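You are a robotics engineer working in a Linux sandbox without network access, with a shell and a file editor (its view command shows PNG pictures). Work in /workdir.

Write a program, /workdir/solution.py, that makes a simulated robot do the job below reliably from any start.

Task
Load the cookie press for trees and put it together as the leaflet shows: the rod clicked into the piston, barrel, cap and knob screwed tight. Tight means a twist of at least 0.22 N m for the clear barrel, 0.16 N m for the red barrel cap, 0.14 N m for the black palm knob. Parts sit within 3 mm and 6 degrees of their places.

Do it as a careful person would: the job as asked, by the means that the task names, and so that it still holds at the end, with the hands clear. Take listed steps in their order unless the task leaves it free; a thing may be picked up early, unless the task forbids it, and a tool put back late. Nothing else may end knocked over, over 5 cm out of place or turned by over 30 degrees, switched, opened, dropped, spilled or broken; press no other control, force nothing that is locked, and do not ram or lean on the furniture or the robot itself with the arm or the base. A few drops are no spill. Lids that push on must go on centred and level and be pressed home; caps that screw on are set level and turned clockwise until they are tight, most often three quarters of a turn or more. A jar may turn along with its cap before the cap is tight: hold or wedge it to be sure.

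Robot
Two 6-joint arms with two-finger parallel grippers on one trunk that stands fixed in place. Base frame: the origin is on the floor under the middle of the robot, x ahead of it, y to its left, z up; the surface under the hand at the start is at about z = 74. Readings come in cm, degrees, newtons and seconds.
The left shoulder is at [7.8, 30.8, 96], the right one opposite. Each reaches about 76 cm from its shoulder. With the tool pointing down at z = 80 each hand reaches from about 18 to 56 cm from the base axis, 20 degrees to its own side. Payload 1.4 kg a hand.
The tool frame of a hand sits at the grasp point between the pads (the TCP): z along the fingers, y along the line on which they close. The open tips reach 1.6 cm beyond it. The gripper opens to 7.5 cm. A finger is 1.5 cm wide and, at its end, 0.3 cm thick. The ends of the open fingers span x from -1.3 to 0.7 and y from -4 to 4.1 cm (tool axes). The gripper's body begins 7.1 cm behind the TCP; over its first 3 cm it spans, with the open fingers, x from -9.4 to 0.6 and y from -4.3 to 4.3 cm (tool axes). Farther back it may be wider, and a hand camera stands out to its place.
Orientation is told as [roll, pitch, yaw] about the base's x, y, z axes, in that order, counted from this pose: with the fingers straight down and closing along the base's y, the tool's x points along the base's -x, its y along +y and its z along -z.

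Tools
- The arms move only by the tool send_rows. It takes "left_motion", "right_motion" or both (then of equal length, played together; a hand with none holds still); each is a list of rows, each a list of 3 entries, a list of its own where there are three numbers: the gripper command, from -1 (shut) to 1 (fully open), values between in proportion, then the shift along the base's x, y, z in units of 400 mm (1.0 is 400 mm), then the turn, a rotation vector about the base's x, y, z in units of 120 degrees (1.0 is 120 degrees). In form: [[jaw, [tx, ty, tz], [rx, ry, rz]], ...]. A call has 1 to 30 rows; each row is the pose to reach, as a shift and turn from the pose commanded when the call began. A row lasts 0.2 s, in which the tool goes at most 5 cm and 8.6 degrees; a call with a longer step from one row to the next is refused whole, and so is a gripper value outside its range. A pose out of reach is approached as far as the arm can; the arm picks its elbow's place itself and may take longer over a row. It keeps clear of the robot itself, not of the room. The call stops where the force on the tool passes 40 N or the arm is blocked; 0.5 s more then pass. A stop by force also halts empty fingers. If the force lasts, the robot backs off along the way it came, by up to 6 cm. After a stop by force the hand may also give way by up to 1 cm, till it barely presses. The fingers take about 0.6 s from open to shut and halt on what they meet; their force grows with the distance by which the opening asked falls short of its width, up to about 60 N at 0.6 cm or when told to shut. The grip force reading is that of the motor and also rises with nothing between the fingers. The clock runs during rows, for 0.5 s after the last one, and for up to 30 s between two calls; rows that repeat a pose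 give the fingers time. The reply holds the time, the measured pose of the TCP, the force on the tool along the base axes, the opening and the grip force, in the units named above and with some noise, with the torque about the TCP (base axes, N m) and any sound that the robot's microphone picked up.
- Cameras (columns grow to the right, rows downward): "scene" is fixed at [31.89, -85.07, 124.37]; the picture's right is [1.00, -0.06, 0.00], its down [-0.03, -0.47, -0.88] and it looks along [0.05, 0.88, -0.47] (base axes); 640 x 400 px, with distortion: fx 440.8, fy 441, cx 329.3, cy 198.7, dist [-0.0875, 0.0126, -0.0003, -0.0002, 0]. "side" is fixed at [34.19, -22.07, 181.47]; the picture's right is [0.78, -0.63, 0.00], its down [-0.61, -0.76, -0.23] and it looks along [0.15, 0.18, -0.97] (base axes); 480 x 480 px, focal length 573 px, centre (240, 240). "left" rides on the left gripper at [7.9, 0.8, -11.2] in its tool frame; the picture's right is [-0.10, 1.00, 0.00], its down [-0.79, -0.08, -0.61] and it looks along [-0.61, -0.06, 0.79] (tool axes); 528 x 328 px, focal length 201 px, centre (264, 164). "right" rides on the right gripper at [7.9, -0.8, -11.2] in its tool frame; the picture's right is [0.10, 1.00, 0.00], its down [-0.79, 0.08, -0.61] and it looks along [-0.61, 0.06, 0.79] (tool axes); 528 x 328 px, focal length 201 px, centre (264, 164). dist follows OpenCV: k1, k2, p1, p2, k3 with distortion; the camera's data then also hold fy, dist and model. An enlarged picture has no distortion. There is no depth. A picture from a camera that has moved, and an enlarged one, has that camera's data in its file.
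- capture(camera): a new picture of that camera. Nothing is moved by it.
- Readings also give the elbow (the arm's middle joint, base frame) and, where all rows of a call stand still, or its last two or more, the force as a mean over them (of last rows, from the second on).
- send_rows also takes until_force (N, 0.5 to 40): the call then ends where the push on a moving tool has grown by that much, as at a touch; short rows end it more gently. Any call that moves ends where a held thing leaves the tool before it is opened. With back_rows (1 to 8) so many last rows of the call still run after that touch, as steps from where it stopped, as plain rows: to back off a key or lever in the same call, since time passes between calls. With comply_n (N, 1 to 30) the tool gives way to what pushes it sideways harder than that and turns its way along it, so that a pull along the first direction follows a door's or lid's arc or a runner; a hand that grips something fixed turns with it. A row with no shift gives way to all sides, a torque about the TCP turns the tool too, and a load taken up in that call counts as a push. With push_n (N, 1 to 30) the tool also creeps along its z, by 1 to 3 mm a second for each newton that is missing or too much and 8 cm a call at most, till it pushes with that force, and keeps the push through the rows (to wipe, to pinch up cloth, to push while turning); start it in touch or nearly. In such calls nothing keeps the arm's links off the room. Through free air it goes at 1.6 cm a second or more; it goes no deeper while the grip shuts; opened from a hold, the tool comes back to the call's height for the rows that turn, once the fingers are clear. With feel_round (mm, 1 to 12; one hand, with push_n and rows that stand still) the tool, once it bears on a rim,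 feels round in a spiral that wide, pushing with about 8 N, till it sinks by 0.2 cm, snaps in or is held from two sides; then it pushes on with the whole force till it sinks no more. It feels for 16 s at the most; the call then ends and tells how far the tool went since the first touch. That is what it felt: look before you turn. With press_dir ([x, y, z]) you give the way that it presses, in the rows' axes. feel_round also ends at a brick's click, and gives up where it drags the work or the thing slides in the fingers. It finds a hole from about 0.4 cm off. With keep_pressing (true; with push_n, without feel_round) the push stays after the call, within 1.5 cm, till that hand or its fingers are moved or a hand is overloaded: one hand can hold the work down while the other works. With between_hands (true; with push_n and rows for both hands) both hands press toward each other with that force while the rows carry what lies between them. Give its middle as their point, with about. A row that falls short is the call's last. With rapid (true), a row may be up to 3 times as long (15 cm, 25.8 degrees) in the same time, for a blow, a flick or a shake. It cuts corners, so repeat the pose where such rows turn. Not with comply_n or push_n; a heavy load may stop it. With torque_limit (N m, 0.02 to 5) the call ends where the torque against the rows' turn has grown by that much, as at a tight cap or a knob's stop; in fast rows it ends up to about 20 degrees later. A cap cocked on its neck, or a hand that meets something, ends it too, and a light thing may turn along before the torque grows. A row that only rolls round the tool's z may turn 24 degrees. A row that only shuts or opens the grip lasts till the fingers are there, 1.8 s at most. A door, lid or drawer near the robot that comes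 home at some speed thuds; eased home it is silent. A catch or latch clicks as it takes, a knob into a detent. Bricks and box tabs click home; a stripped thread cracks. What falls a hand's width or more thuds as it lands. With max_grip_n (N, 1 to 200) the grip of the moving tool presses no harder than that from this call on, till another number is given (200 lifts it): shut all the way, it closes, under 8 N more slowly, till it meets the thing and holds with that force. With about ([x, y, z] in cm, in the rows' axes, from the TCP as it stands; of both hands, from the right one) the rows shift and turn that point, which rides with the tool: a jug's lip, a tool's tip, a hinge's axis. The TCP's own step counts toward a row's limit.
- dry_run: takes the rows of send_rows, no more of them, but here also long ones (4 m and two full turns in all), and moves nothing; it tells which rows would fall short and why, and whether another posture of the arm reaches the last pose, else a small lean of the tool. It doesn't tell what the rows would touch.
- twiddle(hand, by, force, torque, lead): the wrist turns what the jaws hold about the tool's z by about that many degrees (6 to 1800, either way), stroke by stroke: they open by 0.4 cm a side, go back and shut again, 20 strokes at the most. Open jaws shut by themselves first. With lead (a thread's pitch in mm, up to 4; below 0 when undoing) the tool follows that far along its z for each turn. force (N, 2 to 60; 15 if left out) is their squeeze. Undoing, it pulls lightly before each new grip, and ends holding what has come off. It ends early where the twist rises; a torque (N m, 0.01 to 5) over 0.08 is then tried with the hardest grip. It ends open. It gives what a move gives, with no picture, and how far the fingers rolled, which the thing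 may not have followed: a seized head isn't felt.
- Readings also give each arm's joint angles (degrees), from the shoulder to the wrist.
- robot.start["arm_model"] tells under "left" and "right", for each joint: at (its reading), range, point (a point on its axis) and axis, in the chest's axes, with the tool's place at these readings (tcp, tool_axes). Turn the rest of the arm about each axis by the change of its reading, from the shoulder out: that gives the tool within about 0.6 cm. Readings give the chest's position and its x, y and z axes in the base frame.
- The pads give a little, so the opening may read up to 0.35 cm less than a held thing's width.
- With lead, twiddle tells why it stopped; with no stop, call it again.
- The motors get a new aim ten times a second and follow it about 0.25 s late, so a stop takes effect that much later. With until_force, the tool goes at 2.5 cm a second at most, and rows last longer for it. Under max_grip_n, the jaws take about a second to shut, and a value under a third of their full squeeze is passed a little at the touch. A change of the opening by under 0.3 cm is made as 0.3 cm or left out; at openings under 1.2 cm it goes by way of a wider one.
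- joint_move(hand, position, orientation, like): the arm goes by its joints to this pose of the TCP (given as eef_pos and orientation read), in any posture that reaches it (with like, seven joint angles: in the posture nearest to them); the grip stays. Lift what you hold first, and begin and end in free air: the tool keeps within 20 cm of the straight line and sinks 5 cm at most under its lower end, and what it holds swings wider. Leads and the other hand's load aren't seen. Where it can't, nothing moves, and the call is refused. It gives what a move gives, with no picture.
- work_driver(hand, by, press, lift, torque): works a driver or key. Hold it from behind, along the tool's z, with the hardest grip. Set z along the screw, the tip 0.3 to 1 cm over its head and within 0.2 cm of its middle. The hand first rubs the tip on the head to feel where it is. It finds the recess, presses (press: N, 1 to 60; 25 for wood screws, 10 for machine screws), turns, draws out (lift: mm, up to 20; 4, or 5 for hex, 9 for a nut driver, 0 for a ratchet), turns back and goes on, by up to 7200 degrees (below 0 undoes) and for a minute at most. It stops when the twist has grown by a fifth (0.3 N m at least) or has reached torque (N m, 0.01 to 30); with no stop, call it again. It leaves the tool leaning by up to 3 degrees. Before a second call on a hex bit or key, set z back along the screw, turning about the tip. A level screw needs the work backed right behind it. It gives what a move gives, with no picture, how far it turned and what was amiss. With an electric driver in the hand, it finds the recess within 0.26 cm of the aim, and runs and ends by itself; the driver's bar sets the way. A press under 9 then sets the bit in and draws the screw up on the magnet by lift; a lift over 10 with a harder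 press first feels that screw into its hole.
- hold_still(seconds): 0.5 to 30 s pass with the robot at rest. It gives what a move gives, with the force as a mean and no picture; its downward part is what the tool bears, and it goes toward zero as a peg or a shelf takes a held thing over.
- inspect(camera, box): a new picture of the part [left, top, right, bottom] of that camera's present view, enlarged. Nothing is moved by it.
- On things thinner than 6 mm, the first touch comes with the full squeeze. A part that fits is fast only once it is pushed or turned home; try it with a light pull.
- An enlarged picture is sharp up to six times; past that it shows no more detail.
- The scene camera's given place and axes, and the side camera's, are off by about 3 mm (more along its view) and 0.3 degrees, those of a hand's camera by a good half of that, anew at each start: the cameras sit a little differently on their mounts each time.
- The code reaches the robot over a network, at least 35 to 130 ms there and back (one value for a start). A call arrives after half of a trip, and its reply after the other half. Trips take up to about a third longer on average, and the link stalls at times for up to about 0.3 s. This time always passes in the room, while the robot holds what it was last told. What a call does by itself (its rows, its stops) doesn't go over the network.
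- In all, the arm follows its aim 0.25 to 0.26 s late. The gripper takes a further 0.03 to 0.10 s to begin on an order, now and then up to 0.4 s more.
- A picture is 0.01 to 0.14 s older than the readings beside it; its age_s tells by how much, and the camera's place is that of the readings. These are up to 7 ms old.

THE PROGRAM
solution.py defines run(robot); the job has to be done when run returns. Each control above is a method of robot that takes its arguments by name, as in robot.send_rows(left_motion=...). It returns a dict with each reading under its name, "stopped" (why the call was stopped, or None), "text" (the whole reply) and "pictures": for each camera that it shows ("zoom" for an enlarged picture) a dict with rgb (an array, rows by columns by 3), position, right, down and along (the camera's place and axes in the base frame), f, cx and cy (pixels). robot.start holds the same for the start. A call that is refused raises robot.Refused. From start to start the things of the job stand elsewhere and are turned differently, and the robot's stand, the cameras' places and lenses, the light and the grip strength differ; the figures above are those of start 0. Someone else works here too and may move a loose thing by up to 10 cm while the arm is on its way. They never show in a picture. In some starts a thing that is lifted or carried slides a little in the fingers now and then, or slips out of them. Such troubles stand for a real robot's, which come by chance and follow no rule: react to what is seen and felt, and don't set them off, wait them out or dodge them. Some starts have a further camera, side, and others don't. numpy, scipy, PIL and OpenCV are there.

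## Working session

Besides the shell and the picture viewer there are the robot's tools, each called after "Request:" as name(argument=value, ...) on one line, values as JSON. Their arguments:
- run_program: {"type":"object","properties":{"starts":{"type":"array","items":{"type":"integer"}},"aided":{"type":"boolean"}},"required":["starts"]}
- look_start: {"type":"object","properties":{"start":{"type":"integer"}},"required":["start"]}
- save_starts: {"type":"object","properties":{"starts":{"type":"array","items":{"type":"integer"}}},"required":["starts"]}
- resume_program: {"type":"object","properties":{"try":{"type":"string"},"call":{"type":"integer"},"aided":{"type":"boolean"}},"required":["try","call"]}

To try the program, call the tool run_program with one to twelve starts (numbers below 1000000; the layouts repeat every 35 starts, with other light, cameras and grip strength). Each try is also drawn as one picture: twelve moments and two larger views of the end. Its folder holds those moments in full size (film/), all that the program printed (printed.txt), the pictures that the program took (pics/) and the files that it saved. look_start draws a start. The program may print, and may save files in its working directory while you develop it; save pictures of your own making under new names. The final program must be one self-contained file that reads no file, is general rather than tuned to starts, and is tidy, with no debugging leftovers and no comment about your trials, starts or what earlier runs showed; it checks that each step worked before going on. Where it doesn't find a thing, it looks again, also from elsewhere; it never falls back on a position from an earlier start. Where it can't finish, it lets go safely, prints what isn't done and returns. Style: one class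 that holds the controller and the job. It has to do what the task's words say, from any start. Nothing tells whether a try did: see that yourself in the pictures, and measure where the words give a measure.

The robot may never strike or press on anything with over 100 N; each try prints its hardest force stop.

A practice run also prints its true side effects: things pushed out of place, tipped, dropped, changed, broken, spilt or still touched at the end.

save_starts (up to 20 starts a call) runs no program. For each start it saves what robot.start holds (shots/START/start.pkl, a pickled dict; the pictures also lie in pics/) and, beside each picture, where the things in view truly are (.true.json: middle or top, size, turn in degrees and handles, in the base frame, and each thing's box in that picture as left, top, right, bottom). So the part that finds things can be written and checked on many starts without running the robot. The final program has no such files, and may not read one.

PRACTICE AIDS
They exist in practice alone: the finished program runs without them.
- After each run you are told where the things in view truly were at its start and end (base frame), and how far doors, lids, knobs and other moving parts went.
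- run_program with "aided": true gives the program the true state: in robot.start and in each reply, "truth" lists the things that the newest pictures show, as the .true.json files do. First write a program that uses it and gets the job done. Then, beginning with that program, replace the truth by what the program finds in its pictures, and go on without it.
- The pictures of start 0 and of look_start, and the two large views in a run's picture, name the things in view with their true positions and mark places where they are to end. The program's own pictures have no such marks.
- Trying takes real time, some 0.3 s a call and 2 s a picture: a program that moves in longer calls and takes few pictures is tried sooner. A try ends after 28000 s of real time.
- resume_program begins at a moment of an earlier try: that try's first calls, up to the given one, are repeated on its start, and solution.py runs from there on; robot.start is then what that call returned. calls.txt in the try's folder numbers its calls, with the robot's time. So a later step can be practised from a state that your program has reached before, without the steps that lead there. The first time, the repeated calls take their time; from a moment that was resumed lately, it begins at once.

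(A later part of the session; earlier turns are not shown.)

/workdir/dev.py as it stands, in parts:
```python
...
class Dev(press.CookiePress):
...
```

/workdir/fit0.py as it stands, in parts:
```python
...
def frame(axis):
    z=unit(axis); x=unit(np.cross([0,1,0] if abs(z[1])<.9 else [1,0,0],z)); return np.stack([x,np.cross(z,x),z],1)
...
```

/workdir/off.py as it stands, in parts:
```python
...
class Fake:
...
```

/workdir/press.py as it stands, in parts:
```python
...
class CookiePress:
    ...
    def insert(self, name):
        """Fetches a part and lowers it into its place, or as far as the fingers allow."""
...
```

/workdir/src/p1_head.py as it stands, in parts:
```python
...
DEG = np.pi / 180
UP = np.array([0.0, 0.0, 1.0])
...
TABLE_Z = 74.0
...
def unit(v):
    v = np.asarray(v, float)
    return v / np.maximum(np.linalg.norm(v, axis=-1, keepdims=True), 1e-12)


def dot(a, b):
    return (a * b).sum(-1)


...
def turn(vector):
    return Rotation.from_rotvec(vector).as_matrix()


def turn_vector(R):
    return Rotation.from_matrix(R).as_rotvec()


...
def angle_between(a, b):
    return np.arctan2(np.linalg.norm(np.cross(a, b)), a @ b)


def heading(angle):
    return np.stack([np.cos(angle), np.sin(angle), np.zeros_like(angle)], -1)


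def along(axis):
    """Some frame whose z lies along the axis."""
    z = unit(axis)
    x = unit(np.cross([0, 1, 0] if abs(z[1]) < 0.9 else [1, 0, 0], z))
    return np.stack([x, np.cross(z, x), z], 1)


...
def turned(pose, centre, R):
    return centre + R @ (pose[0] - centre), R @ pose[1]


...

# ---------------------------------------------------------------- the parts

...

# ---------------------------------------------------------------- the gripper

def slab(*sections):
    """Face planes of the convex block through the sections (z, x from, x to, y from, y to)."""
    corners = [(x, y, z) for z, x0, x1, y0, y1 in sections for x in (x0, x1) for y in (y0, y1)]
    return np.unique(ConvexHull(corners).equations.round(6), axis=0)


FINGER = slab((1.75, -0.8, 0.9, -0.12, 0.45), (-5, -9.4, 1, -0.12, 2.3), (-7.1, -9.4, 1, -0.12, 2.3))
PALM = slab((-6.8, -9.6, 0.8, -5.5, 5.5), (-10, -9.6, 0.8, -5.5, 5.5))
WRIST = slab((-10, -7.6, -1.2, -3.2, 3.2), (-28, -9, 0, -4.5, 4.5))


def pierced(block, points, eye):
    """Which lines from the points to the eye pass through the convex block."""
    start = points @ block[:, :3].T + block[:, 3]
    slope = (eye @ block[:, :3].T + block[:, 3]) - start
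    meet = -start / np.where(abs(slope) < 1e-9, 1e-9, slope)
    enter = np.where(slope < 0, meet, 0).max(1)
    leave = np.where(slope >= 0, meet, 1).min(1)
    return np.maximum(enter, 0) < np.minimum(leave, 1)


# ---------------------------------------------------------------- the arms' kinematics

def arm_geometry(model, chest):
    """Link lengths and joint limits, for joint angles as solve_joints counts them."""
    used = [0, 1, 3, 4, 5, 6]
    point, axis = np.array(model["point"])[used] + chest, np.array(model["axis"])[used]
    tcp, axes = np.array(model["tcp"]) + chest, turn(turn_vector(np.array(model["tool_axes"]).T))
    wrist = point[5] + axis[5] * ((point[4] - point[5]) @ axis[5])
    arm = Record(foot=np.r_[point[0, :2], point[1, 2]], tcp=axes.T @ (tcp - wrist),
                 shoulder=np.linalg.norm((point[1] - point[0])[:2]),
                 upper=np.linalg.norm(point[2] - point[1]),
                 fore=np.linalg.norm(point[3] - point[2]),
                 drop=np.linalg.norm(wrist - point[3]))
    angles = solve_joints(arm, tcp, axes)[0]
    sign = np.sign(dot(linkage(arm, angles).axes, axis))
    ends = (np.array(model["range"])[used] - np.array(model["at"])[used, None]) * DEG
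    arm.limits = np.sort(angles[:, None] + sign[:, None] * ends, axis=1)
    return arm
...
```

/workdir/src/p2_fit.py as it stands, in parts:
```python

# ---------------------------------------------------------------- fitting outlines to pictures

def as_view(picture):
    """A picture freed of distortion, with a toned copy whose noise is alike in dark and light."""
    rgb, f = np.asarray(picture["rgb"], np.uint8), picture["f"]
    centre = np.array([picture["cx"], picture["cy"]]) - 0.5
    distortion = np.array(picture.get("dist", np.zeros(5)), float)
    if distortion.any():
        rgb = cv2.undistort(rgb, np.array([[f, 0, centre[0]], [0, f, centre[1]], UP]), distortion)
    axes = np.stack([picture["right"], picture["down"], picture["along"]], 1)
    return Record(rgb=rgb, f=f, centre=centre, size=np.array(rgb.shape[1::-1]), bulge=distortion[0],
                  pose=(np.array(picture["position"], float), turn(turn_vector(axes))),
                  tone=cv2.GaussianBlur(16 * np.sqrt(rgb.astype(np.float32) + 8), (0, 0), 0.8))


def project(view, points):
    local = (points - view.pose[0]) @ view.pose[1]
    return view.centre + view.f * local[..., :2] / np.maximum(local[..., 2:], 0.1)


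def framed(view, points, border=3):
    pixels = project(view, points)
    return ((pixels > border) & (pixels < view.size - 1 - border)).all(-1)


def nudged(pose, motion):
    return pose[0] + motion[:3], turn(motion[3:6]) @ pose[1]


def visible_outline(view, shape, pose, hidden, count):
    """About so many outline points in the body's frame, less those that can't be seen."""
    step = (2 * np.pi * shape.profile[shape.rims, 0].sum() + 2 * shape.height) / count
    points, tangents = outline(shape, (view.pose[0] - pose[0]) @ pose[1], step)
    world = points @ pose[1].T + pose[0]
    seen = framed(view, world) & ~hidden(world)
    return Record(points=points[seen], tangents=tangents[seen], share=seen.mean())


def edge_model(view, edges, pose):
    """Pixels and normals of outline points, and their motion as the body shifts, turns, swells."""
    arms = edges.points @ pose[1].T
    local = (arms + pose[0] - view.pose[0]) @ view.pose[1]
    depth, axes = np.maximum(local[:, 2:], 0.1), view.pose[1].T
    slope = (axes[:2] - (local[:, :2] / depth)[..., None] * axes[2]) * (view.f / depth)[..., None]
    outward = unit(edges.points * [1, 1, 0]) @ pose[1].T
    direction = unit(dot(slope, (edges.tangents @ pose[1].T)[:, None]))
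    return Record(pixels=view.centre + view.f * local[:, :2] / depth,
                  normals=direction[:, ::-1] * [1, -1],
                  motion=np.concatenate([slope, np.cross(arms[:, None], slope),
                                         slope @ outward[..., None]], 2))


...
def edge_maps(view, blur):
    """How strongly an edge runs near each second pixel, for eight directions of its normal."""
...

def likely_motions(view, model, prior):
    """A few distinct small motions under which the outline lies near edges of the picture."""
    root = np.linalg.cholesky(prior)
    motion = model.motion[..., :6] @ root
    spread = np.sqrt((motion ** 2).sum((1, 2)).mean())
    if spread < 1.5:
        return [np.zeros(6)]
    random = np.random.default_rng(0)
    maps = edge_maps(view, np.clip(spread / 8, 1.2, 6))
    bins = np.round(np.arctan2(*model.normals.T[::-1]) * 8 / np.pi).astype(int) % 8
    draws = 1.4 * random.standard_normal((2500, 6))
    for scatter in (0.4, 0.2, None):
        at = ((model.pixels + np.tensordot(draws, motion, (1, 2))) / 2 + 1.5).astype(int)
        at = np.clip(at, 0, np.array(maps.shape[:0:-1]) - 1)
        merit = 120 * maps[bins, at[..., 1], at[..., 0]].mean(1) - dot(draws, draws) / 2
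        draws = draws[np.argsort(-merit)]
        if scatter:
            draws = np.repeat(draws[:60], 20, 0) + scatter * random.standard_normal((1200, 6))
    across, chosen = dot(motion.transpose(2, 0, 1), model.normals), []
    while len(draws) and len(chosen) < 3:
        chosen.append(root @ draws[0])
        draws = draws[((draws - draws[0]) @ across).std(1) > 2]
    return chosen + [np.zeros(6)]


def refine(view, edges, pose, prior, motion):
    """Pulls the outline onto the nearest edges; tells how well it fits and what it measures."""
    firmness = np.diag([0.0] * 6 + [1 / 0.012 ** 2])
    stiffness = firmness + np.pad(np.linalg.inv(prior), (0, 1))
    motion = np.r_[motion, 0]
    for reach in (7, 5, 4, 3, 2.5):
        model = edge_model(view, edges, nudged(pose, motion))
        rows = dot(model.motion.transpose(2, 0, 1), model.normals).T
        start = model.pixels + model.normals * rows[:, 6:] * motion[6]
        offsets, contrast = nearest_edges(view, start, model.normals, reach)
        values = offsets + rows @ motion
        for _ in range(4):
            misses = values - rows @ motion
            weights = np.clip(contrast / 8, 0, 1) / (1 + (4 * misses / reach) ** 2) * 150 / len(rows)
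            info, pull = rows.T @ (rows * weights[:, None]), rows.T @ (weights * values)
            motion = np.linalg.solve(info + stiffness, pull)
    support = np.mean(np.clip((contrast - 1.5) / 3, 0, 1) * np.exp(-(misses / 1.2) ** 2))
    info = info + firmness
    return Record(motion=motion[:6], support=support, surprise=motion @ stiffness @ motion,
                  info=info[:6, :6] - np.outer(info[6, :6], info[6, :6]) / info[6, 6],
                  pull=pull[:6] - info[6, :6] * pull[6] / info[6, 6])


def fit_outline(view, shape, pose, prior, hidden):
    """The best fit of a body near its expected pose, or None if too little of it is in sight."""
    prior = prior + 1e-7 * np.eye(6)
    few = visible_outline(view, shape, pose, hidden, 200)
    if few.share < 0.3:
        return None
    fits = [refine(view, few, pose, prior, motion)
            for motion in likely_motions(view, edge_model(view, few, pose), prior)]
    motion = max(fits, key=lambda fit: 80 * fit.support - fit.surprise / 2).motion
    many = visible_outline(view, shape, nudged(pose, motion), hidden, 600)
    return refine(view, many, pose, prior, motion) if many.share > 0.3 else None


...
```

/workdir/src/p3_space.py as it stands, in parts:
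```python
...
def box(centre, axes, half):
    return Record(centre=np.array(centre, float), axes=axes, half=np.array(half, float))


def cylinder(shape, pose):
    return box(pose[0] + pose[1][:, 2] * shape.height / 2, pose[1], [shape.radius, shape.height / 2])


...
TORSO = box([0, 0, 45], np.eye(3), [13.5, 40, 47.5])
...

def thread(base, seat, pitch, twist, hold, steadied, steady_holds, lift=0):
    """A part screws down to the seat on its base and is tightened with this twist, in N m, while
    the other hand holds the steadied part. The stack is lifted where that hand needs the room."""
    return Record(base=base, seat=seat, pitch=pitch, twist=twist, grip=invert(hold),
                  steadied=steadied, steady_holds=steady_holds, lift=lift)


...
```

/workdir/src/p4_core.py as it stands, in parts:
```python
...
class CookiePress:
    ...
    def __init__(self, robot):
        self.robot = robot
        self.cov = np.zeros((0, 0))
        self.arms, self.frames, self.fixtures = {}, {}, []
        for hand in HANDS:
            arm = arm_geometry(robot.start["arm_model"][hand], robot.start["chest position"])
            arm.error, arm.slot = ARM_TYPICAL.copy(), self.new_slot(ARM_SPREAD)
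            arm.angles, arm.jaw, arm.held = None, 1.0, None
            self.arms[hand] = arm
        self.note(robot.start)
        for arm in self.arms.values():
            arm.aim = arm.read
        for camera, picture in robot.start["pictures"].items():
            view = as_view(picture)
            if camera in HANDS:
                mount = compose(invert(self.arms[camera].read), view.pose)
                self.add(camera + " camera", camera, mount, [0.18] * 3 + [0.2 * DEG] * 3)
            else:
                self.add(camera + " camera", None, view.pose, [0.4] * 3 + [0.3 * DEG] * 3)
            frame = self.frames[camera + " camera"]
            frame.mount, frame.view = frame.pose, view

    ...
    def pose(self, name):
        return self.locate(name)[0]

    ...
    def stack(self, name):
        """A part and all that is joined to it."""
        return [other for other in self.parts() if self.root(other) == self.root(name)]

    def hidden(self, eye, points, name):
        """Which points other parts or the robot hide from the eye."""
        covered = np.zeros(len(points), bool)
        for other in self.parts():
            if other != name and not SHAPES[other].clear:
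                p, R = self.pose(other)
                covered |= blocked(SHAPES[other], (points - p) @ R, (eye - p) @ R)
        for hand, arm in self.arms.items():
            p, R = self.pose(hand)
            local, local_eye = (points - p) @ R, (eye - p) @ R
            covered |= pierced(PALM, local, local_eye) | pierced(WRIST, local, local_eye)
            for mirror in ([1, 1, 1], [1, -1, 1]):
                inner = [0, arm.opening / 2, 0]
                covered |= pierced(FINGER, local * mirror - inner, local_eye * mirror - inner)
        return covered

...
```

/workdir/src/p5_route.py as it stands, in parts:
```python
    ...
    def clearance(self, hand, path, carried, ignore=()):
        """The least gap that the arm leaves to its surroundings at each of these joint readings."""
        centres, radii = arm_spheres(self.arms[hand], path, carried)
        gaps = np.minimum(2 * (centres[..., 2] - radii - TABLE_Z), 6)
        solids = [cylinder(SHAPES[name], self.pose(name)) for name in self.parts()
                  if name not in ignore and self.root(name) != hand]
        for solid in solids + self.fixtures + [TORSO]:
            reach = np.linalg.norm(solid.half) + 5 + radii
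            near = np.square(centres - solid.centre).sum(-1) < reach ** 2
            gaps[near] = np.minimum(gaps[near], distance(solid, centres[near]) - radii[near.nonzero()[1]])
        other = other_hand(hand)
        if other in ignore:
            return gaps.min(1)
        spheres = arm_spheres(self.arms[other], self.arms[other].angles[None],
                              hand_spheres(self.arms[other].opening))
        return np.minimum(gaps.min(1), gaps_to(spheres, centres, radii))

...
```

View /workdir/v/m1.png

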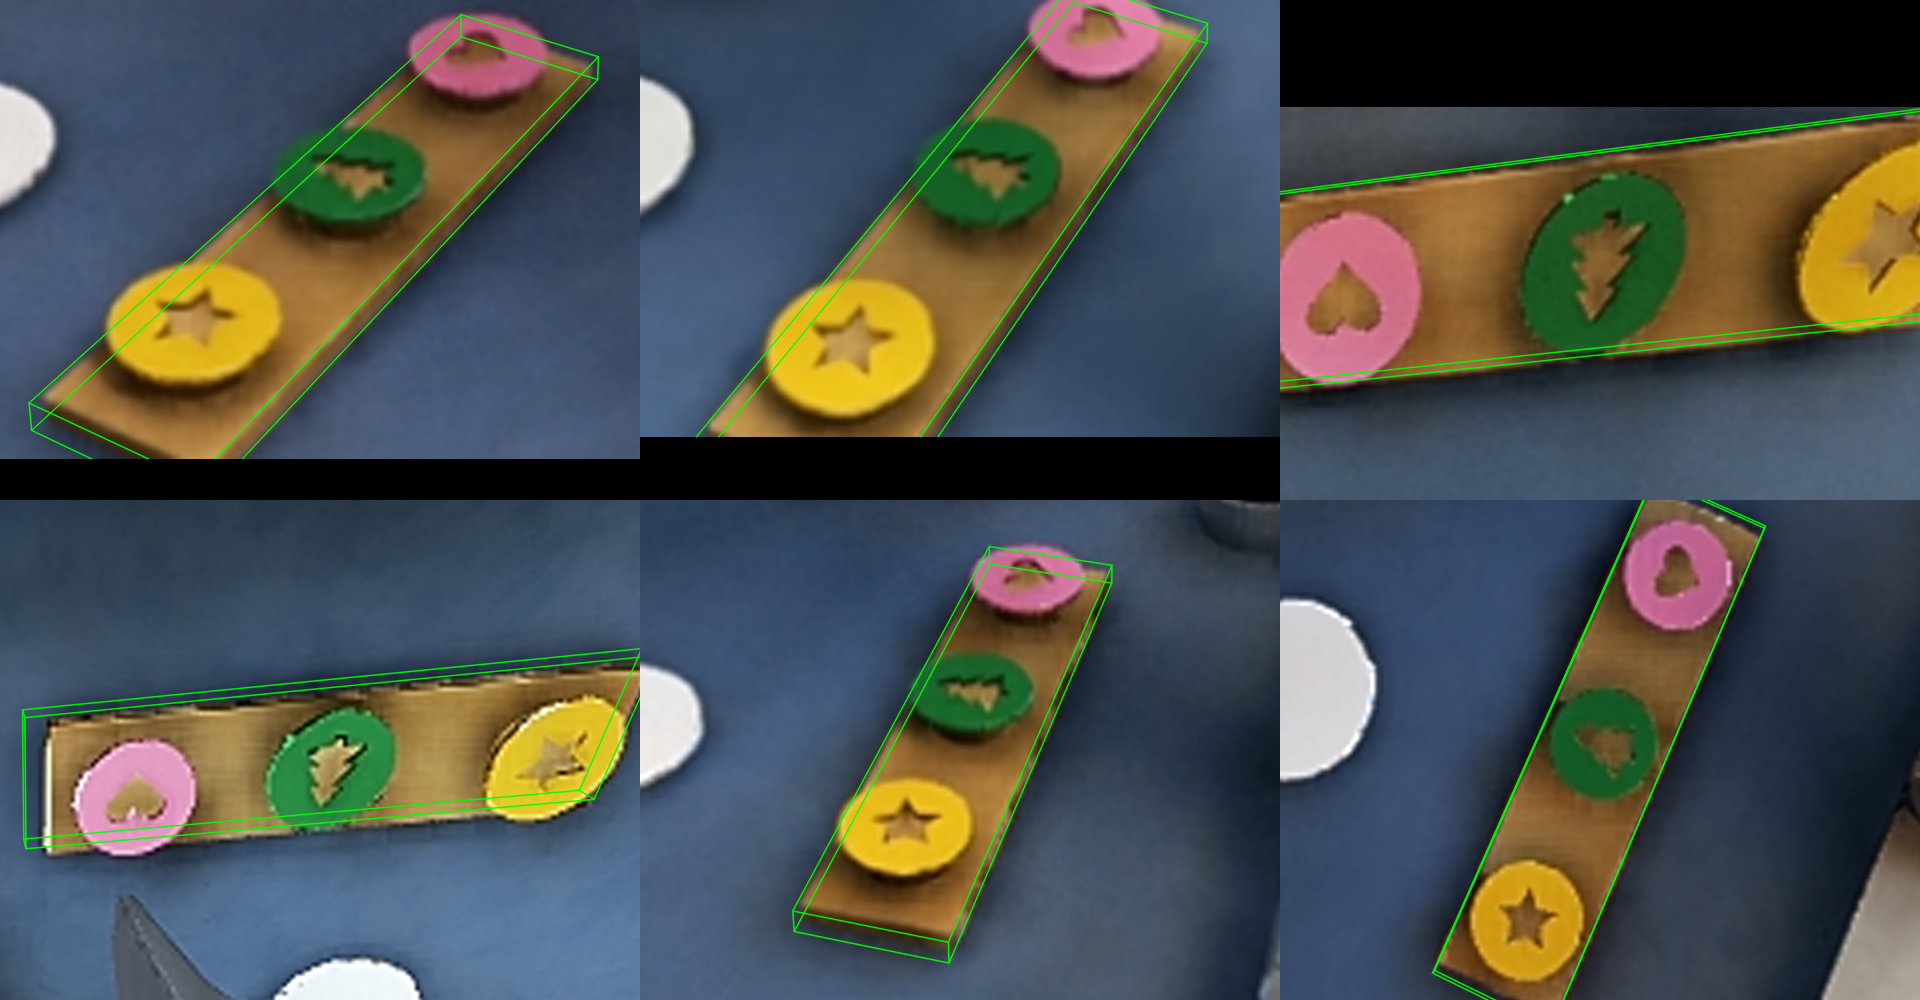

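View /workdir/v/m2.png

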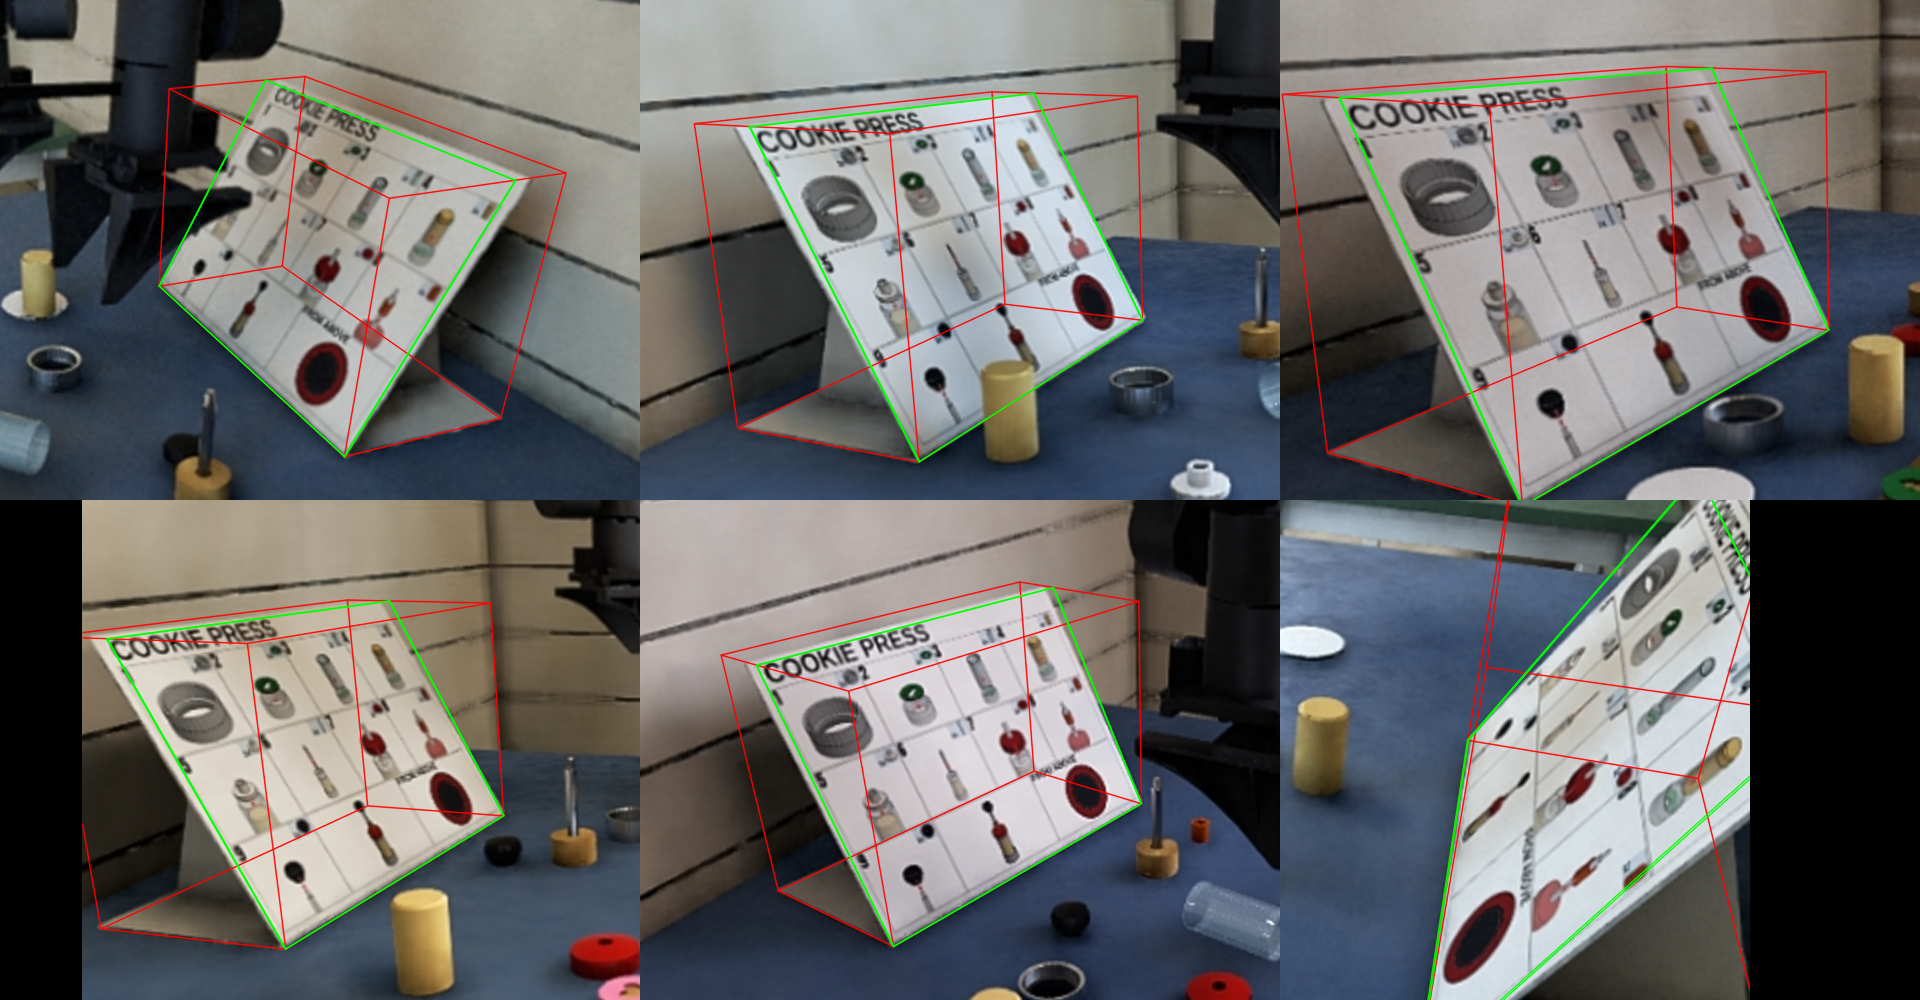

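```bash
cd /workdir
python - <<'E'
import re
p='src/p1_head.py'; s=open(p).read()
a=s.index("# ---------------------------------------------------------------- the parts"); b=s.index("# ---------------------------------------------------------------- the arms' kinematics")
new='''# ---------------------------------------------------------------- the gripper

def slab(*sections):
    """Face planes of the convex block through the sections (z, x from, x to, y from, y to)."""
    corners = [(x, y, z) for z, x0, x1, y0, y1 in sections for x in (x0, x1) for y in (y0, y1)]
    return np.unique(ConvexHull(corners).equations.round(6), axis=0)


FINGER = slab((1.75, -0.8, 0.9, -0.12, 0.45), (-5, -9.4, 1, -0.12, 2.3), (-7.1, -9.4, 1, -0.12, 2.3))
PALM = slab((-6.8, -9.6, 0.8, -5.5, 5.5), (-10, -9.6, 0.8, -5.5, 5.5))
WRIST = slab((-10, -7.6, -1.2, -3.2, 3.2), (-28, -9, 0, -4.5, 4.5))


def pierced(block, points, eye):
    """Which lines from the points to the eye pass through the convex block."""
    start = points @ block[:, :3].T + block[:, 3]
    slope = (eye @ block[:, :3].T + block[:, 3]) - start
    meet = -start / np.where(abs(slope) < 1e-9, 1e-9, slope)
    enter = np.where(slope < 0, meet, 0).max(1)
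    leave = np.where(slope >= 0, meet, 1).min(1)
    return np.maximum(enter, 0) < np.minimum(leave, 1)


# ---------------------------------------------------------------- the things on the table

def solid(profile, rims, sides, tint):
    """A body of revolution. The profile lists (radius, height) round its cross section; rims
    are the corners that show as circles, sides the segments that show as outlines."""
    profile = np.array(profile, float)
    radius, height = profile.max(0)
    cells = np.zeros((int(height / 0.02) + 3, int(radius / 0.02) + 3), np.uint8)
    cv2.fillPoly(cells, [np.round(profile / 0.02 + [0, 1]).astype(np.int32)], 1)
    return Record(flat=False, profile=profile, rims=rims, sides=sides, tint=tint, radius=radius,
                  height=height, half=np.array([radius, height / 2]),
                  girth=2 * np.pi * profile[rims, 0].sum() + 2 * height,
                  cells=cv2.erode(cells, np.ones((5, 5), np.uint8)) > 0)


def board(length, width, height, tint):
    x, y = length / 2, width / 2
    return Record(flat=True, tint=tint, height=height, half=np.array([x, y, height / 2]),
                  girth=2 * (length + width), block=slab((0, -x, x, -y, y), (height, -x, x, -y, y)),
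                  corners=np.array([(x, y, height), (-x, y, height), (-x, -y, height), (x, -y, height)]))


DISC = [(0, 0), (2.45, 0), (2.535, 0.11), (2.53, 0.3), (0, 0.3)]
SHAPES = {
    "leaflet": board(42, 30.4, 0.3, "white"),
    "coaster": solid([(0, 0), (4.1, 0), (4.183, 0.2), (4.2, 0.52), (4.1, 0.7), (0, 0.7)],
                     [2, 3], [], "white"),
    "cap": solid([(2.6, 0), (2.97, 0), (3, 1.2), (2.9, 1.6), (0.646, 2.1), (0.646, 1.3),
                  (2.6, 1.3)], [1, 2, 3, 4], [1], "red"),
    "disc": solid(DISC, [2, 3], [], "green"),
    "star": solid(DISC, [2, 3], [], "yellow"),
    "heart": solid(DISC, [2, 3], [], "pink"),
    "rack": board(25, 6, 0.6, "wood"),
    "dough": solid([(0, 0), (1.85, 0), (2.1, 0.25), (2.1, 7.35), (1.85, 7.6), (0, 7.6)],
                   [1, 2, 3, 4], [2], "tan"),
    "holder": solid([(0, 0), (2.5, 0), (2.5, 3), (0.75, 3), (0.75, 0.6), (0, 0.6)],
                    [1, 2], [1], "wood"),
    "piston": solid([(0, 0), (2.15, 0), (2.23, 0.14), (2.23, 0.74), (2.15, 0.8), (1, 0.8),
                     (1, 2.2), (0.75, 2.2), (0.622, 2.08), (0.622, 0.8), (0, 0.8)],
                    [2, 3, 6, 8], [2, 5], "white"),
    "collar": solid([(0.635, 0), (1.105, 0), (1.105, 2.4), (0.75, 2.4), (0.635, 2.3)],
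                    [1, 2, 4], [1], "orange"),
    "knob": solid([(0, 0), (1.174, 0), (1.993, 1.32), (2.062, 1.98), (1.797, 2.617), (0, 2.9)],
                  [1, 2, 4], [1, 2, 3], "black"),
    "ring": solid([(2.126, 0), (2.9, 0), (2.9, 1.2), (2.97, 1.2), (2.97, 2.6), (2.7, 2.6),
                   (2.6, 2.45), (2.6, 1.2), (2.126, 1.2)], [4, 5, 8], [], "steel"),
    "barrel": solid([(2.35, 0), (2.57, 0), (2.57, 10), (2.35, 10)], [1, 2], [1], "clear"),
    "rod": solid([(0, 0), (0.6, 0), (0.6, 9.85), (0.395, 9.85), (0.395, 10.9), (0.3, 11), (0, 11)],
                 [1, 2, 4], [1, 3], "steel"),
}


def middle(shape, pose):
    return pose[0] + pose[1][:, 2] * shape.height / 2


def within(shape, points):
    """Which points, given in the frame of a body of revolution, lie inside it."""
    row = np.clip((points[..., 2] / 0.02 + 1.5).astype(int), 0, shape.cells.shape[0] - 1)
    column = (np.hypot(points[..., 0], points[..., 1]) / 0.02 + 0.5).astype(int)
    return shape.cells[row, np.minimum(column, shape.cells.shape[1] - 1)]


def blocked(shape, points, eye):
    """Which points the thing hides from the eye, all in the thing's frame."""
    if shape.flat:
        return pierced(shape.block, points + 0.3 * unit(eye - points), eye)
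    rays, reach = unit(eye - points), np.linalg.norm(shape.half)
    centre = shape.height / 2 * UP - points
    nearest = dot(centre, rays)
    near = np.flatnonzero((dot(centre, centre) - nearest ** 2 < reach ** 2) & (nearest > -reach))
    depth = nearest[near, None] + np.arange(-reach, reach, 0.1)
    inside = within(shape, points[near, None] + depth[..., None] * rays[near, None])
    hidden = np.zeros(len(points), bool)
    hidden[near] = (inside & (depth > 0.1)).any(1) & (shape.tint != "clear")
    return hidden


def stretch(start, end, step):
    """Points along a straight edge and their tangents."""
    count = max(1, int(np.linalg.norm(end - start) / step))
    shares = (np.arange(count)[:, None] + 0.5) / count
    return start + shares * (end - start), np.tile(unit(end - start), (count, 1))


def outline(shape, eye, step):
    """Points on the edges that the thing shows to the eye and their tangents, in its frame."""
    if shape.flat:
        edges = [stretch(a, b, step) for a, b in zip(shape.corners, np.roll(shape.corners, 1, 0))]
        return [np.vstack(part) for part in zip(*edges)]
    edges = []
    for radius, height in shape.profile[shape.rims]:
        a = np.linspace(0, 2 * np.pi, max(12, int(2 * np.pi * radius / step)), endpoint=False)
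        edges.append((radius * heading(a) + height * UP, heading(a + np.pi / 2)))
    for k in shape.sides:
        (r0, z0), (r1, z1) = shape.profile[k:k + 2]
        cosine = (r0 + (r1 - r0) * (eye[2] - z0) / (z1 - z0)) / max(np.hypot(*eye[:2]), 1e-6)
        for sign in (1, -1) if abs(cosine) < 1 else ():
            out = heading(np.arctan2(eye[1], eye[0]) + sign * np.arccos(cosine))
            edges.append(stretch(r0 * out + z0 * UP, r1 * out + z1 * UP, step))
    points, tangents = (np.vstack(part) for part in zip(*edges))
    seen = ~blocked(shape, points, eye)
    return points[seen], tangents[seen]


'''
s=s[:a]+new+s[b:]; open(p,'w').write(s)

p='src/p2_fit.py'; s=open(p).read()
s=s.replace('''# ---------------------------------------------------------------- fitting outlines to pictures

def as_view(picture):
    """A picture freed of distortion, with a toned copy whose noise is alike in dark and light."""''','''# ---------------------------------------------------------------- pictures

# Ranges of hue in degrees, saturation and brightness.
TINTS = {
    "table": ((200, 232), (0.16, 0.7), (0.14, 0.7)),
    "red": ((-14, 9), (0.55, 1), (0.12, 1)),
    "orange": ((8, 29), (0.62, 1), (0.12, 1)),
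    "yellow": ((32, 58), (0.68, 1), (0.45, 1)),
    "wood": ((24, 50), (0.3, 0.8), (0.15, 0.85)),
    "tan": ((28, 60), (0.2, 0.7), (0.25, 1)),
    "green": ((90, 185), (0.25, 1), (0.1, 1)),
    "pink": ((-50, -5), (0.2, 0.62), (0.35, 1)),
    "white": ((-90, 270), (0, 0.22), (0.33, 1)),
    "black": ((-90, 270), (0, 1), (0, 0.17)),
    "steel": ((-90, 270), (0, 0.6), (0, 1)),
    "clear": ((150, 228), (0.04, 0.5), (0.2, 1)),
}


def tinted(colours, tint):
    low, high = np.array(TINTS[tint], np.float32).T
    return ((colours >= low) & (colours <= high)).all(-1)


def as_view(picture):
    """A picture freed of distortion, with its colours, and in tones with even noise."""''')
s=s.replace('''    axes = np.stack([picture["right"], picture["down"], picture["along"]], 1)
''','''    axes = np.stack([picture["right"], picture["down"], picture["along"]], 1)
    colours = cv2.cvtColor(cv2.GaussianBlur(rgb.astype(np.float32) / 255, (0, 0), 0.8), cv2.COLOR_RGB2HSV)
    colours[..., 0] = (colours[..., 0] + 90) % 360 - 90
''')
s=s.replace('''                  pose=(np.array(picture["position"], float), turn(turn_vector(axes))),
''','''                  pose=(np.array(picture["position"], float), turn(turn_vector(axes))), colours=colours,
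''')
s=s.replace('''def nudged(pose, motion):''','''def sample(image, pixels):
    """An image's values at the pixels, or at its border for those beyond it."""
    column, row = (np.clip(pixels[..., k] + 0.5, 0, image.shape[1 - k] - 1).astype(int) for k in (0, 1))
    return image[row, column]


# ---------------------------------------------------------------- fitting outlines to pictures

def nudged(pose, motion):''')
s=s.replace('''    step = (2 * np.pi * shape.profile[shape.rims, 0].sum() + 2 * shape.height) / count
    points, tangents = outline(shape, (view.pose[0] - pose[0]) @ pose[1], step)
''','''    points, tangents = outline(shape, (view.pose[0] - pose[0]) @ pose[1], shape.girth / count)
''')
s=s.replace('''    return Record(points=points[seen], tangents=tangents[seen], share=seen.mean())''','''    return Record(points=points[seen], tangents=tangents[seen], share=seen.mean(), tint=shape.tint,
                  inner=0.8 * points[seen] + 0.1 * shape.height * UP)''')
s=s.replace('''                  normals=direction[:, ::-1] * [1, -1],
''','''                  normals=direction[:, ::-1] * [1, -1],
                  inner=project(view, edges.inner @ pose[1].T + pose[0]),
''')
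s=s.replace('''def likely_motions(view, model, prior):
    """A few distinct small motions under which the outline lies near edges of the picture."""''','''def likely_motions(view, model, tint, prior):
    """A few distinct small motions under which the outline lies near edges round its tint."""''')
s=s.replace('''    maps = edge_maps(view, np.clip(spread / 8, 1.2, 6))
''','''    maps, matches = edge_maps(view, np.clip(spread / 8, 1.2, 6)), tinted(view.colours, tint)
''')
s=s.replace('''        at = ((model.pixels + np.tensordot(draws, motion, (1, 2))) / 2 + 1.5).astype(int)
        at = np.clip(at, 0, np.array(maps.shape[:0:-1]) - 1)
        merit = 120 * maps[bins, at[..., 1], at[..., 0]].mean(1) - dot(draws, draws) / 2
''','''        moves = np.tensordot(draws, motion, (1, 2))
        at = np.clip(((model.pixels + moves) / 2 + 1.5).astype(int), 0, np.array(maps.shape[:0:-1]) - 1)
        merit = (120 * maps[bins, at[..., 1], at[..., 0]].mean(1)
                 + 20 * sample(matches, model.inner + moves).mean(1) - dot(draws, draws) / 2)
''')
s=s.replace('''    return Record(motion=motion[:6], support=support, surprise=motion @ stiffness @ motion,
''','''    return Record(motion=motion[:6], support=support, surprise=motion @ stiffness @ motion,
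                  match=tinted(sample(view.colours, model.inner), edges.tint).mean(), share=edges.share,
''')
s=s.replace("likely_motions(view, edge_model(view, few, pose), prior)]\n    motion = max(fits, key=lambda fit: 80 * fit.support - fit.surprise / 2).motion","likely_motions(view, edge_model(view, few, pose), shape.tint, prior)]\n    motion = max(fits, key=lambda fit: 80 * fit.support + 20 * fit.match - fit.surprise / 2).motion")
s+='''

# ---------------------------------------------------------------- searching pictures

GRID = np.stack(np.meshgrid(np.arange(14.0, 90), np.arange(-70.0, 71), [TABLE_Z], indexing="ij"), -1)[:, :, 0]


def rests(name):
    """The ways in which a thing may rest: the height of its middle, and how it is turned."""
    shape = SHAPES[name]
    if name == "leaflet":
        return [(13.1, turn(yaw * DEG * UP) @ turn([60 * DEG, 0, 0])) for yaw in range(-170, -9, 5)]
    if name == "rack":
        return [(0.3, turn(yaw * DEG * UP)) for yaw in range(0, 180, 6)]
    ways = [(shape.height / 2, np.eye(3))]
    if name in ("disc", "star", "heart"):
        ways.insert(0, (2.35, np.eye(3)))
    if name in ("barrel", "dough", "rod", "collar"):
        step = 6 if name == "rod" else 15
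        ways += [(shape.radius, along(heading(yaw * DEG))) for yaw in range(0, 180, step)]
    return ways


def silhouette(shape, R, sights):
    """Offsets from a thing's middle to points round its silhouette, for many lines of sight."""
    if shape.flat:
        return (outline(shape, None, shape.girth / 40)[0] @ R.T)[None]
    side = unit(np.cross(sights, R[:, 2]))[:, None]
    forward = np.cross(R[:, 2], side) * np.sign(sights @ R[:, 2])[:, None, None]
    angles = np.linspace(0, np.pi, 7)[:, None]
    end = shape.radius * (np.cos(angles) * side - np.sin(angles) * forward) + shape.height / 2 * R[:, 2]
    flanks = np.linspace(-0.3, 0.3, 2 + int(shape.height / 3))[:, None] * shape.height * R[:, 2]
    half = np.concatenate([end, shape.radius * side + flanks], 1)
    return np.concatenate([half, -half], 1)


def likeness(view, shape, centres, R):
    """How much the picture looks as if the thing's middle were at each of these places."""
    sights = unit(centres - view.pose[0])
    rim = silhouette(shape, R, sights)
    out = 0.7 * unit(rim - dot(rim, sights[:, None])[..., None] * sights[:, None])
    inside, outside = (sample(view.colours, project(view, centres[:, None] + offsets)) for offsets in
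                       (np.concatenate([rim - 0.6 * out, (0.9 if shape.flat else 0.5) * rim], 1), rim + out))
    own, beyond, table = tinted(inside, shape.tint), tinted(outside, shape.tint), tinted(outside, "table")
    if shape.tint in ("clear", "steel"):
        level = np.median(outside[..., 2], axis=1, keepdims=True) + 0.02
        own, beyond = (matches & (stands_out(colours, level, shape.tint))
                       for matches, colours in ((own, inside), (beyond, outside)))
    ground = (table | tinted(outside, "wood")).mean(1)
    return own.mean(1) - (0.3 if shape.flat else 0.8) * beyond.mean(1) + np.minimum(ground, 0.5)


def stands_out(colours, level, tint):
    """Clear plastic is paler than the table round it, and steel darker, paler or greyer."""
    ratio = colours[..., 2] / level
    return ratio > 1.13 if tint == "clear" else (ratio < 0.75) | (ratio > 1.4) | (colours[..., 1] < 0.2)


def sightings(view, shape, ways, usable):
    """The places of its middle and the turns at which a picture may show the thing, best first."""
    found = []
    cells = (GRID[::2, ::2] if shape.flat else GRID).reshape(-1, 3)
    for height, R in ways:
        centres = cells[framed(view, cells + height * UP, 0)] + height * UP
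        merit = likeness(view, shape, centres, R)
        found += [(merit[k], centres[k], R) for k in np.argsort(-merit)[:60] if merit[k] > 0.75]
    found.sort(key=lambda sighting: -sighting[0])
    free, chosen = usable(np.array([centre for _, centre, _ in found]).reshape(-1, 3)), []
    for (merit, centre, R), fine in zip(found, free):
        if fine and all(angle_between(centre - view.pose[0], other - view.pose[0])
                        * np.linalg.norm(centre - view.pose[0]) > 3 for _, other, _ in chosen):
            chosen.append((merit, centre, R))
    return chosen[:3]
'''
open(p,'w').write(s)

p='src/p3_space.py'; s=open(p).read()
s=s.replace('''def cylinder(shape, pose):
    return box(pose[0] + pose[1][:, 2] * shape.height / 2, pose[1], [shape.radius, shape.height / 2])
''','''def bulk(shape, pose):
    return box(middle(shape, pose), pose[1], shape.half)
''').replace("}\n\n\n\ndef thread","}\n\n\ndef thread")
open(p,'w').write(s)
p='src/p5_route.py'; s=open(p).read()
s=s.replace("cylinder(SHAPES[name]","bulk(SHAPES[name]").replace(" + self.fixtures + [TORSO]"," + [TORSO]"); open(p,'w').write(s)
p='src/p4_core.py'; s=open(p).read()
s=s.replace("            if other != name and not SHAPES[other].clear:","            if other != name:").replace("self.arms, self.frames, self.fixtures = {}, {}, []","self.arms, self.frames = {}, {}"); open(p,'w').write(s)
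E
python build.py
cat > d1.py <<'E'
from off import *
C=pickle.load(open('offcal.pkl','rb')); names=sys.argv[1].split(','); res={n:[] for n in names}
for k in range(35):
    f=Fake(k); os.chdir('/tmp/o'); s=Dev(f)
    for c in ('scene','left','right'):
        v=s.frames[c+' camera'].view; v.pose=C[k]['poses'][c+' camera']
        if sum(o for (cc,n),o in C[k]['ok'].items() if cc==c)<6: continue
        for n in names:
            if n not in C[k]['poses']: continue
            S=SHAPES[n]; pose=C[k]['poses'][n]; m=middle(S,pose)
            vis=visible_outline(v,S,pose,lambda p:s.hidden(v.pose[0],p,n),100).share
            t=time.time(); got=sightings(v,S,rests(n),lambda p:~s.hidden(v.pose[0],p,n)); t=time.time()-t
            err=[angle_between(g[1]-v.pose[0],m-v.pose[0])*np.linalg.norm(m-v.pose[0]) for g in got]
            rank=next((i for i,e in enumerate(err) if e<1.5),-1)
            res[n].append((k,c,vis,rank,got[rank][0] if rank>=0 else 0,max([g[0] for g,e in zip(got,err) if e>=1.5],default=0),t))
for n,r in res.items():
    V=[x for x in r if x[2]>.85]
    print(n,len(V),'rank',[sum(x[3]==i for x in V) for i in (0,1,2,-1)],'true',np.percentile([x[4] for x in V if x[3]>=0],[2,10,50]),'false',np.percentile([x[5] for x in r],[50,90,98]),'t %.2f'%np.mean([x[6] for x in r]),[(x[0],x[1][0],x[3]) for x in V if x[3]!=0][:14])
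E
(python d1.py cap,disc,star,heart,coaster,holder,piston,knob,ring,dough > /tmp/a.txt &  python d1.py barrel,collar; wait; cat /tmp/a.txt)
```

```text
barrel 69 rank [59, 3, 2, 5] true [1.13 1.19 1.35] false [1.13 1.2  1.26] t 1.05 [(2, 's', -1), (4, 'r', 1), (6, 's', 2), (12, 's', -1), (16, 's', 1), (21, 's', -1), (21, 'r', -1), (24, 's', 2), (29, 's', -1), (31, 's', 1)]
collar 76 rank [76, 0, 0, 0] true [0.96 1.19 1.39] false [0.   0.94 1.19] t 0.71 []
cap 69 rank [68, 0, 0, 1] true [1.03 1.14 1.33] false [0.   0.78 0.94] t 0.06 [(8, 's', -1)]
disc 74 rank [71, 0, 0, 3] true [1.15 1.25 1.36] false [0.76 0.83 0.87] t 0.11 [(24, 's', -1), (29, 's', -1), (34, 's', -1)]
star 64 rank [56, 0, 0, 8] true [0.84 1.26 1.46] false [0.   0.84 0.91] t 0.11 [(3, 's', -1), (6, 's', -1), (14, 's', -1), (19, 's', -1), (24, 's', -1), (29, 's', -1), (32, 's', -1), (34, 's', -1)]
heart 86 rank [84, 0, 0, 2] true [1.15 1.28 1.42] false [0.8  0.86 0.89] t 0.11 [(24, 's', -1), (29, 's', -1)]
coaster 59 rank [54, 0, 0, 5] true [1.26 1.39 1.5 ] false [1.13 1.2  1.24] t 0.06 [(11, 's', -1), (17, 's', -1), (26, 'r', -1), (29, 's', -1), (32, 's', -1)]
holder 69 rank [63, 2, 1, 3] true [1.27 1.3  1.45] false [1.22 1.35 1.38] t 0.07 [(1, 's', 1), (16, 's', 1), (18, 's', 2), (30, 's', -1), (31, 's', -1), (33, 's', -1)]
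piston 83 rank [54, 13, 2, 14] true [1.13 1.22 1.31] false [1.23 1.32 1.41] t 0.06 [(0, 'l', 1), (1, 's', 1), (2, 's', -1), (3, 's', 1), (4, 's', 1), (4, 'l', 1), (5, 's', -1), (6, 's', 1), (7, 's', 1), (8, 's', 1), (10, 's', -1), (10, 'l', 1), (11, 'l', 1), (14, 's', -1)]
knob 81 rank [71, 9, 0, 1] true [1.04 1.16 1.28] false [1.07 1.24 1.31] t 0.06 [(1, 'l', 1), (10, 'r', 1), (11, 's', 1), (14, 'r', 1), (17, 'r', 1), (21, 'r', 1), (24, 's', -1), (33, 's', 1), (34, 's', 1), (34, 'r', 1)]
ring 75 rank [30, 10, 8, 27] true [1.1  1.14 1.27] false [1.25 1.34 1.37] t 0.06 [(1, 's', 1), (4, 's', 1), (4, 'l', -1), (4, 'r', 2), (5, 's', 2), (6, 's', 2), (6, 'l', 1), (6, 'r', -1), (7, 's', 2), (8, 's', -1), (8, 'l', -1), (9, 'r', 1), (11, 's', 2), (14, 's', 2)]
dough 70 rank [69, 1, 0, 0] true [1.23 1.3  1.43] false [1.18 1.25 1.27] t 0.92 [(2, 's', 1)]
```

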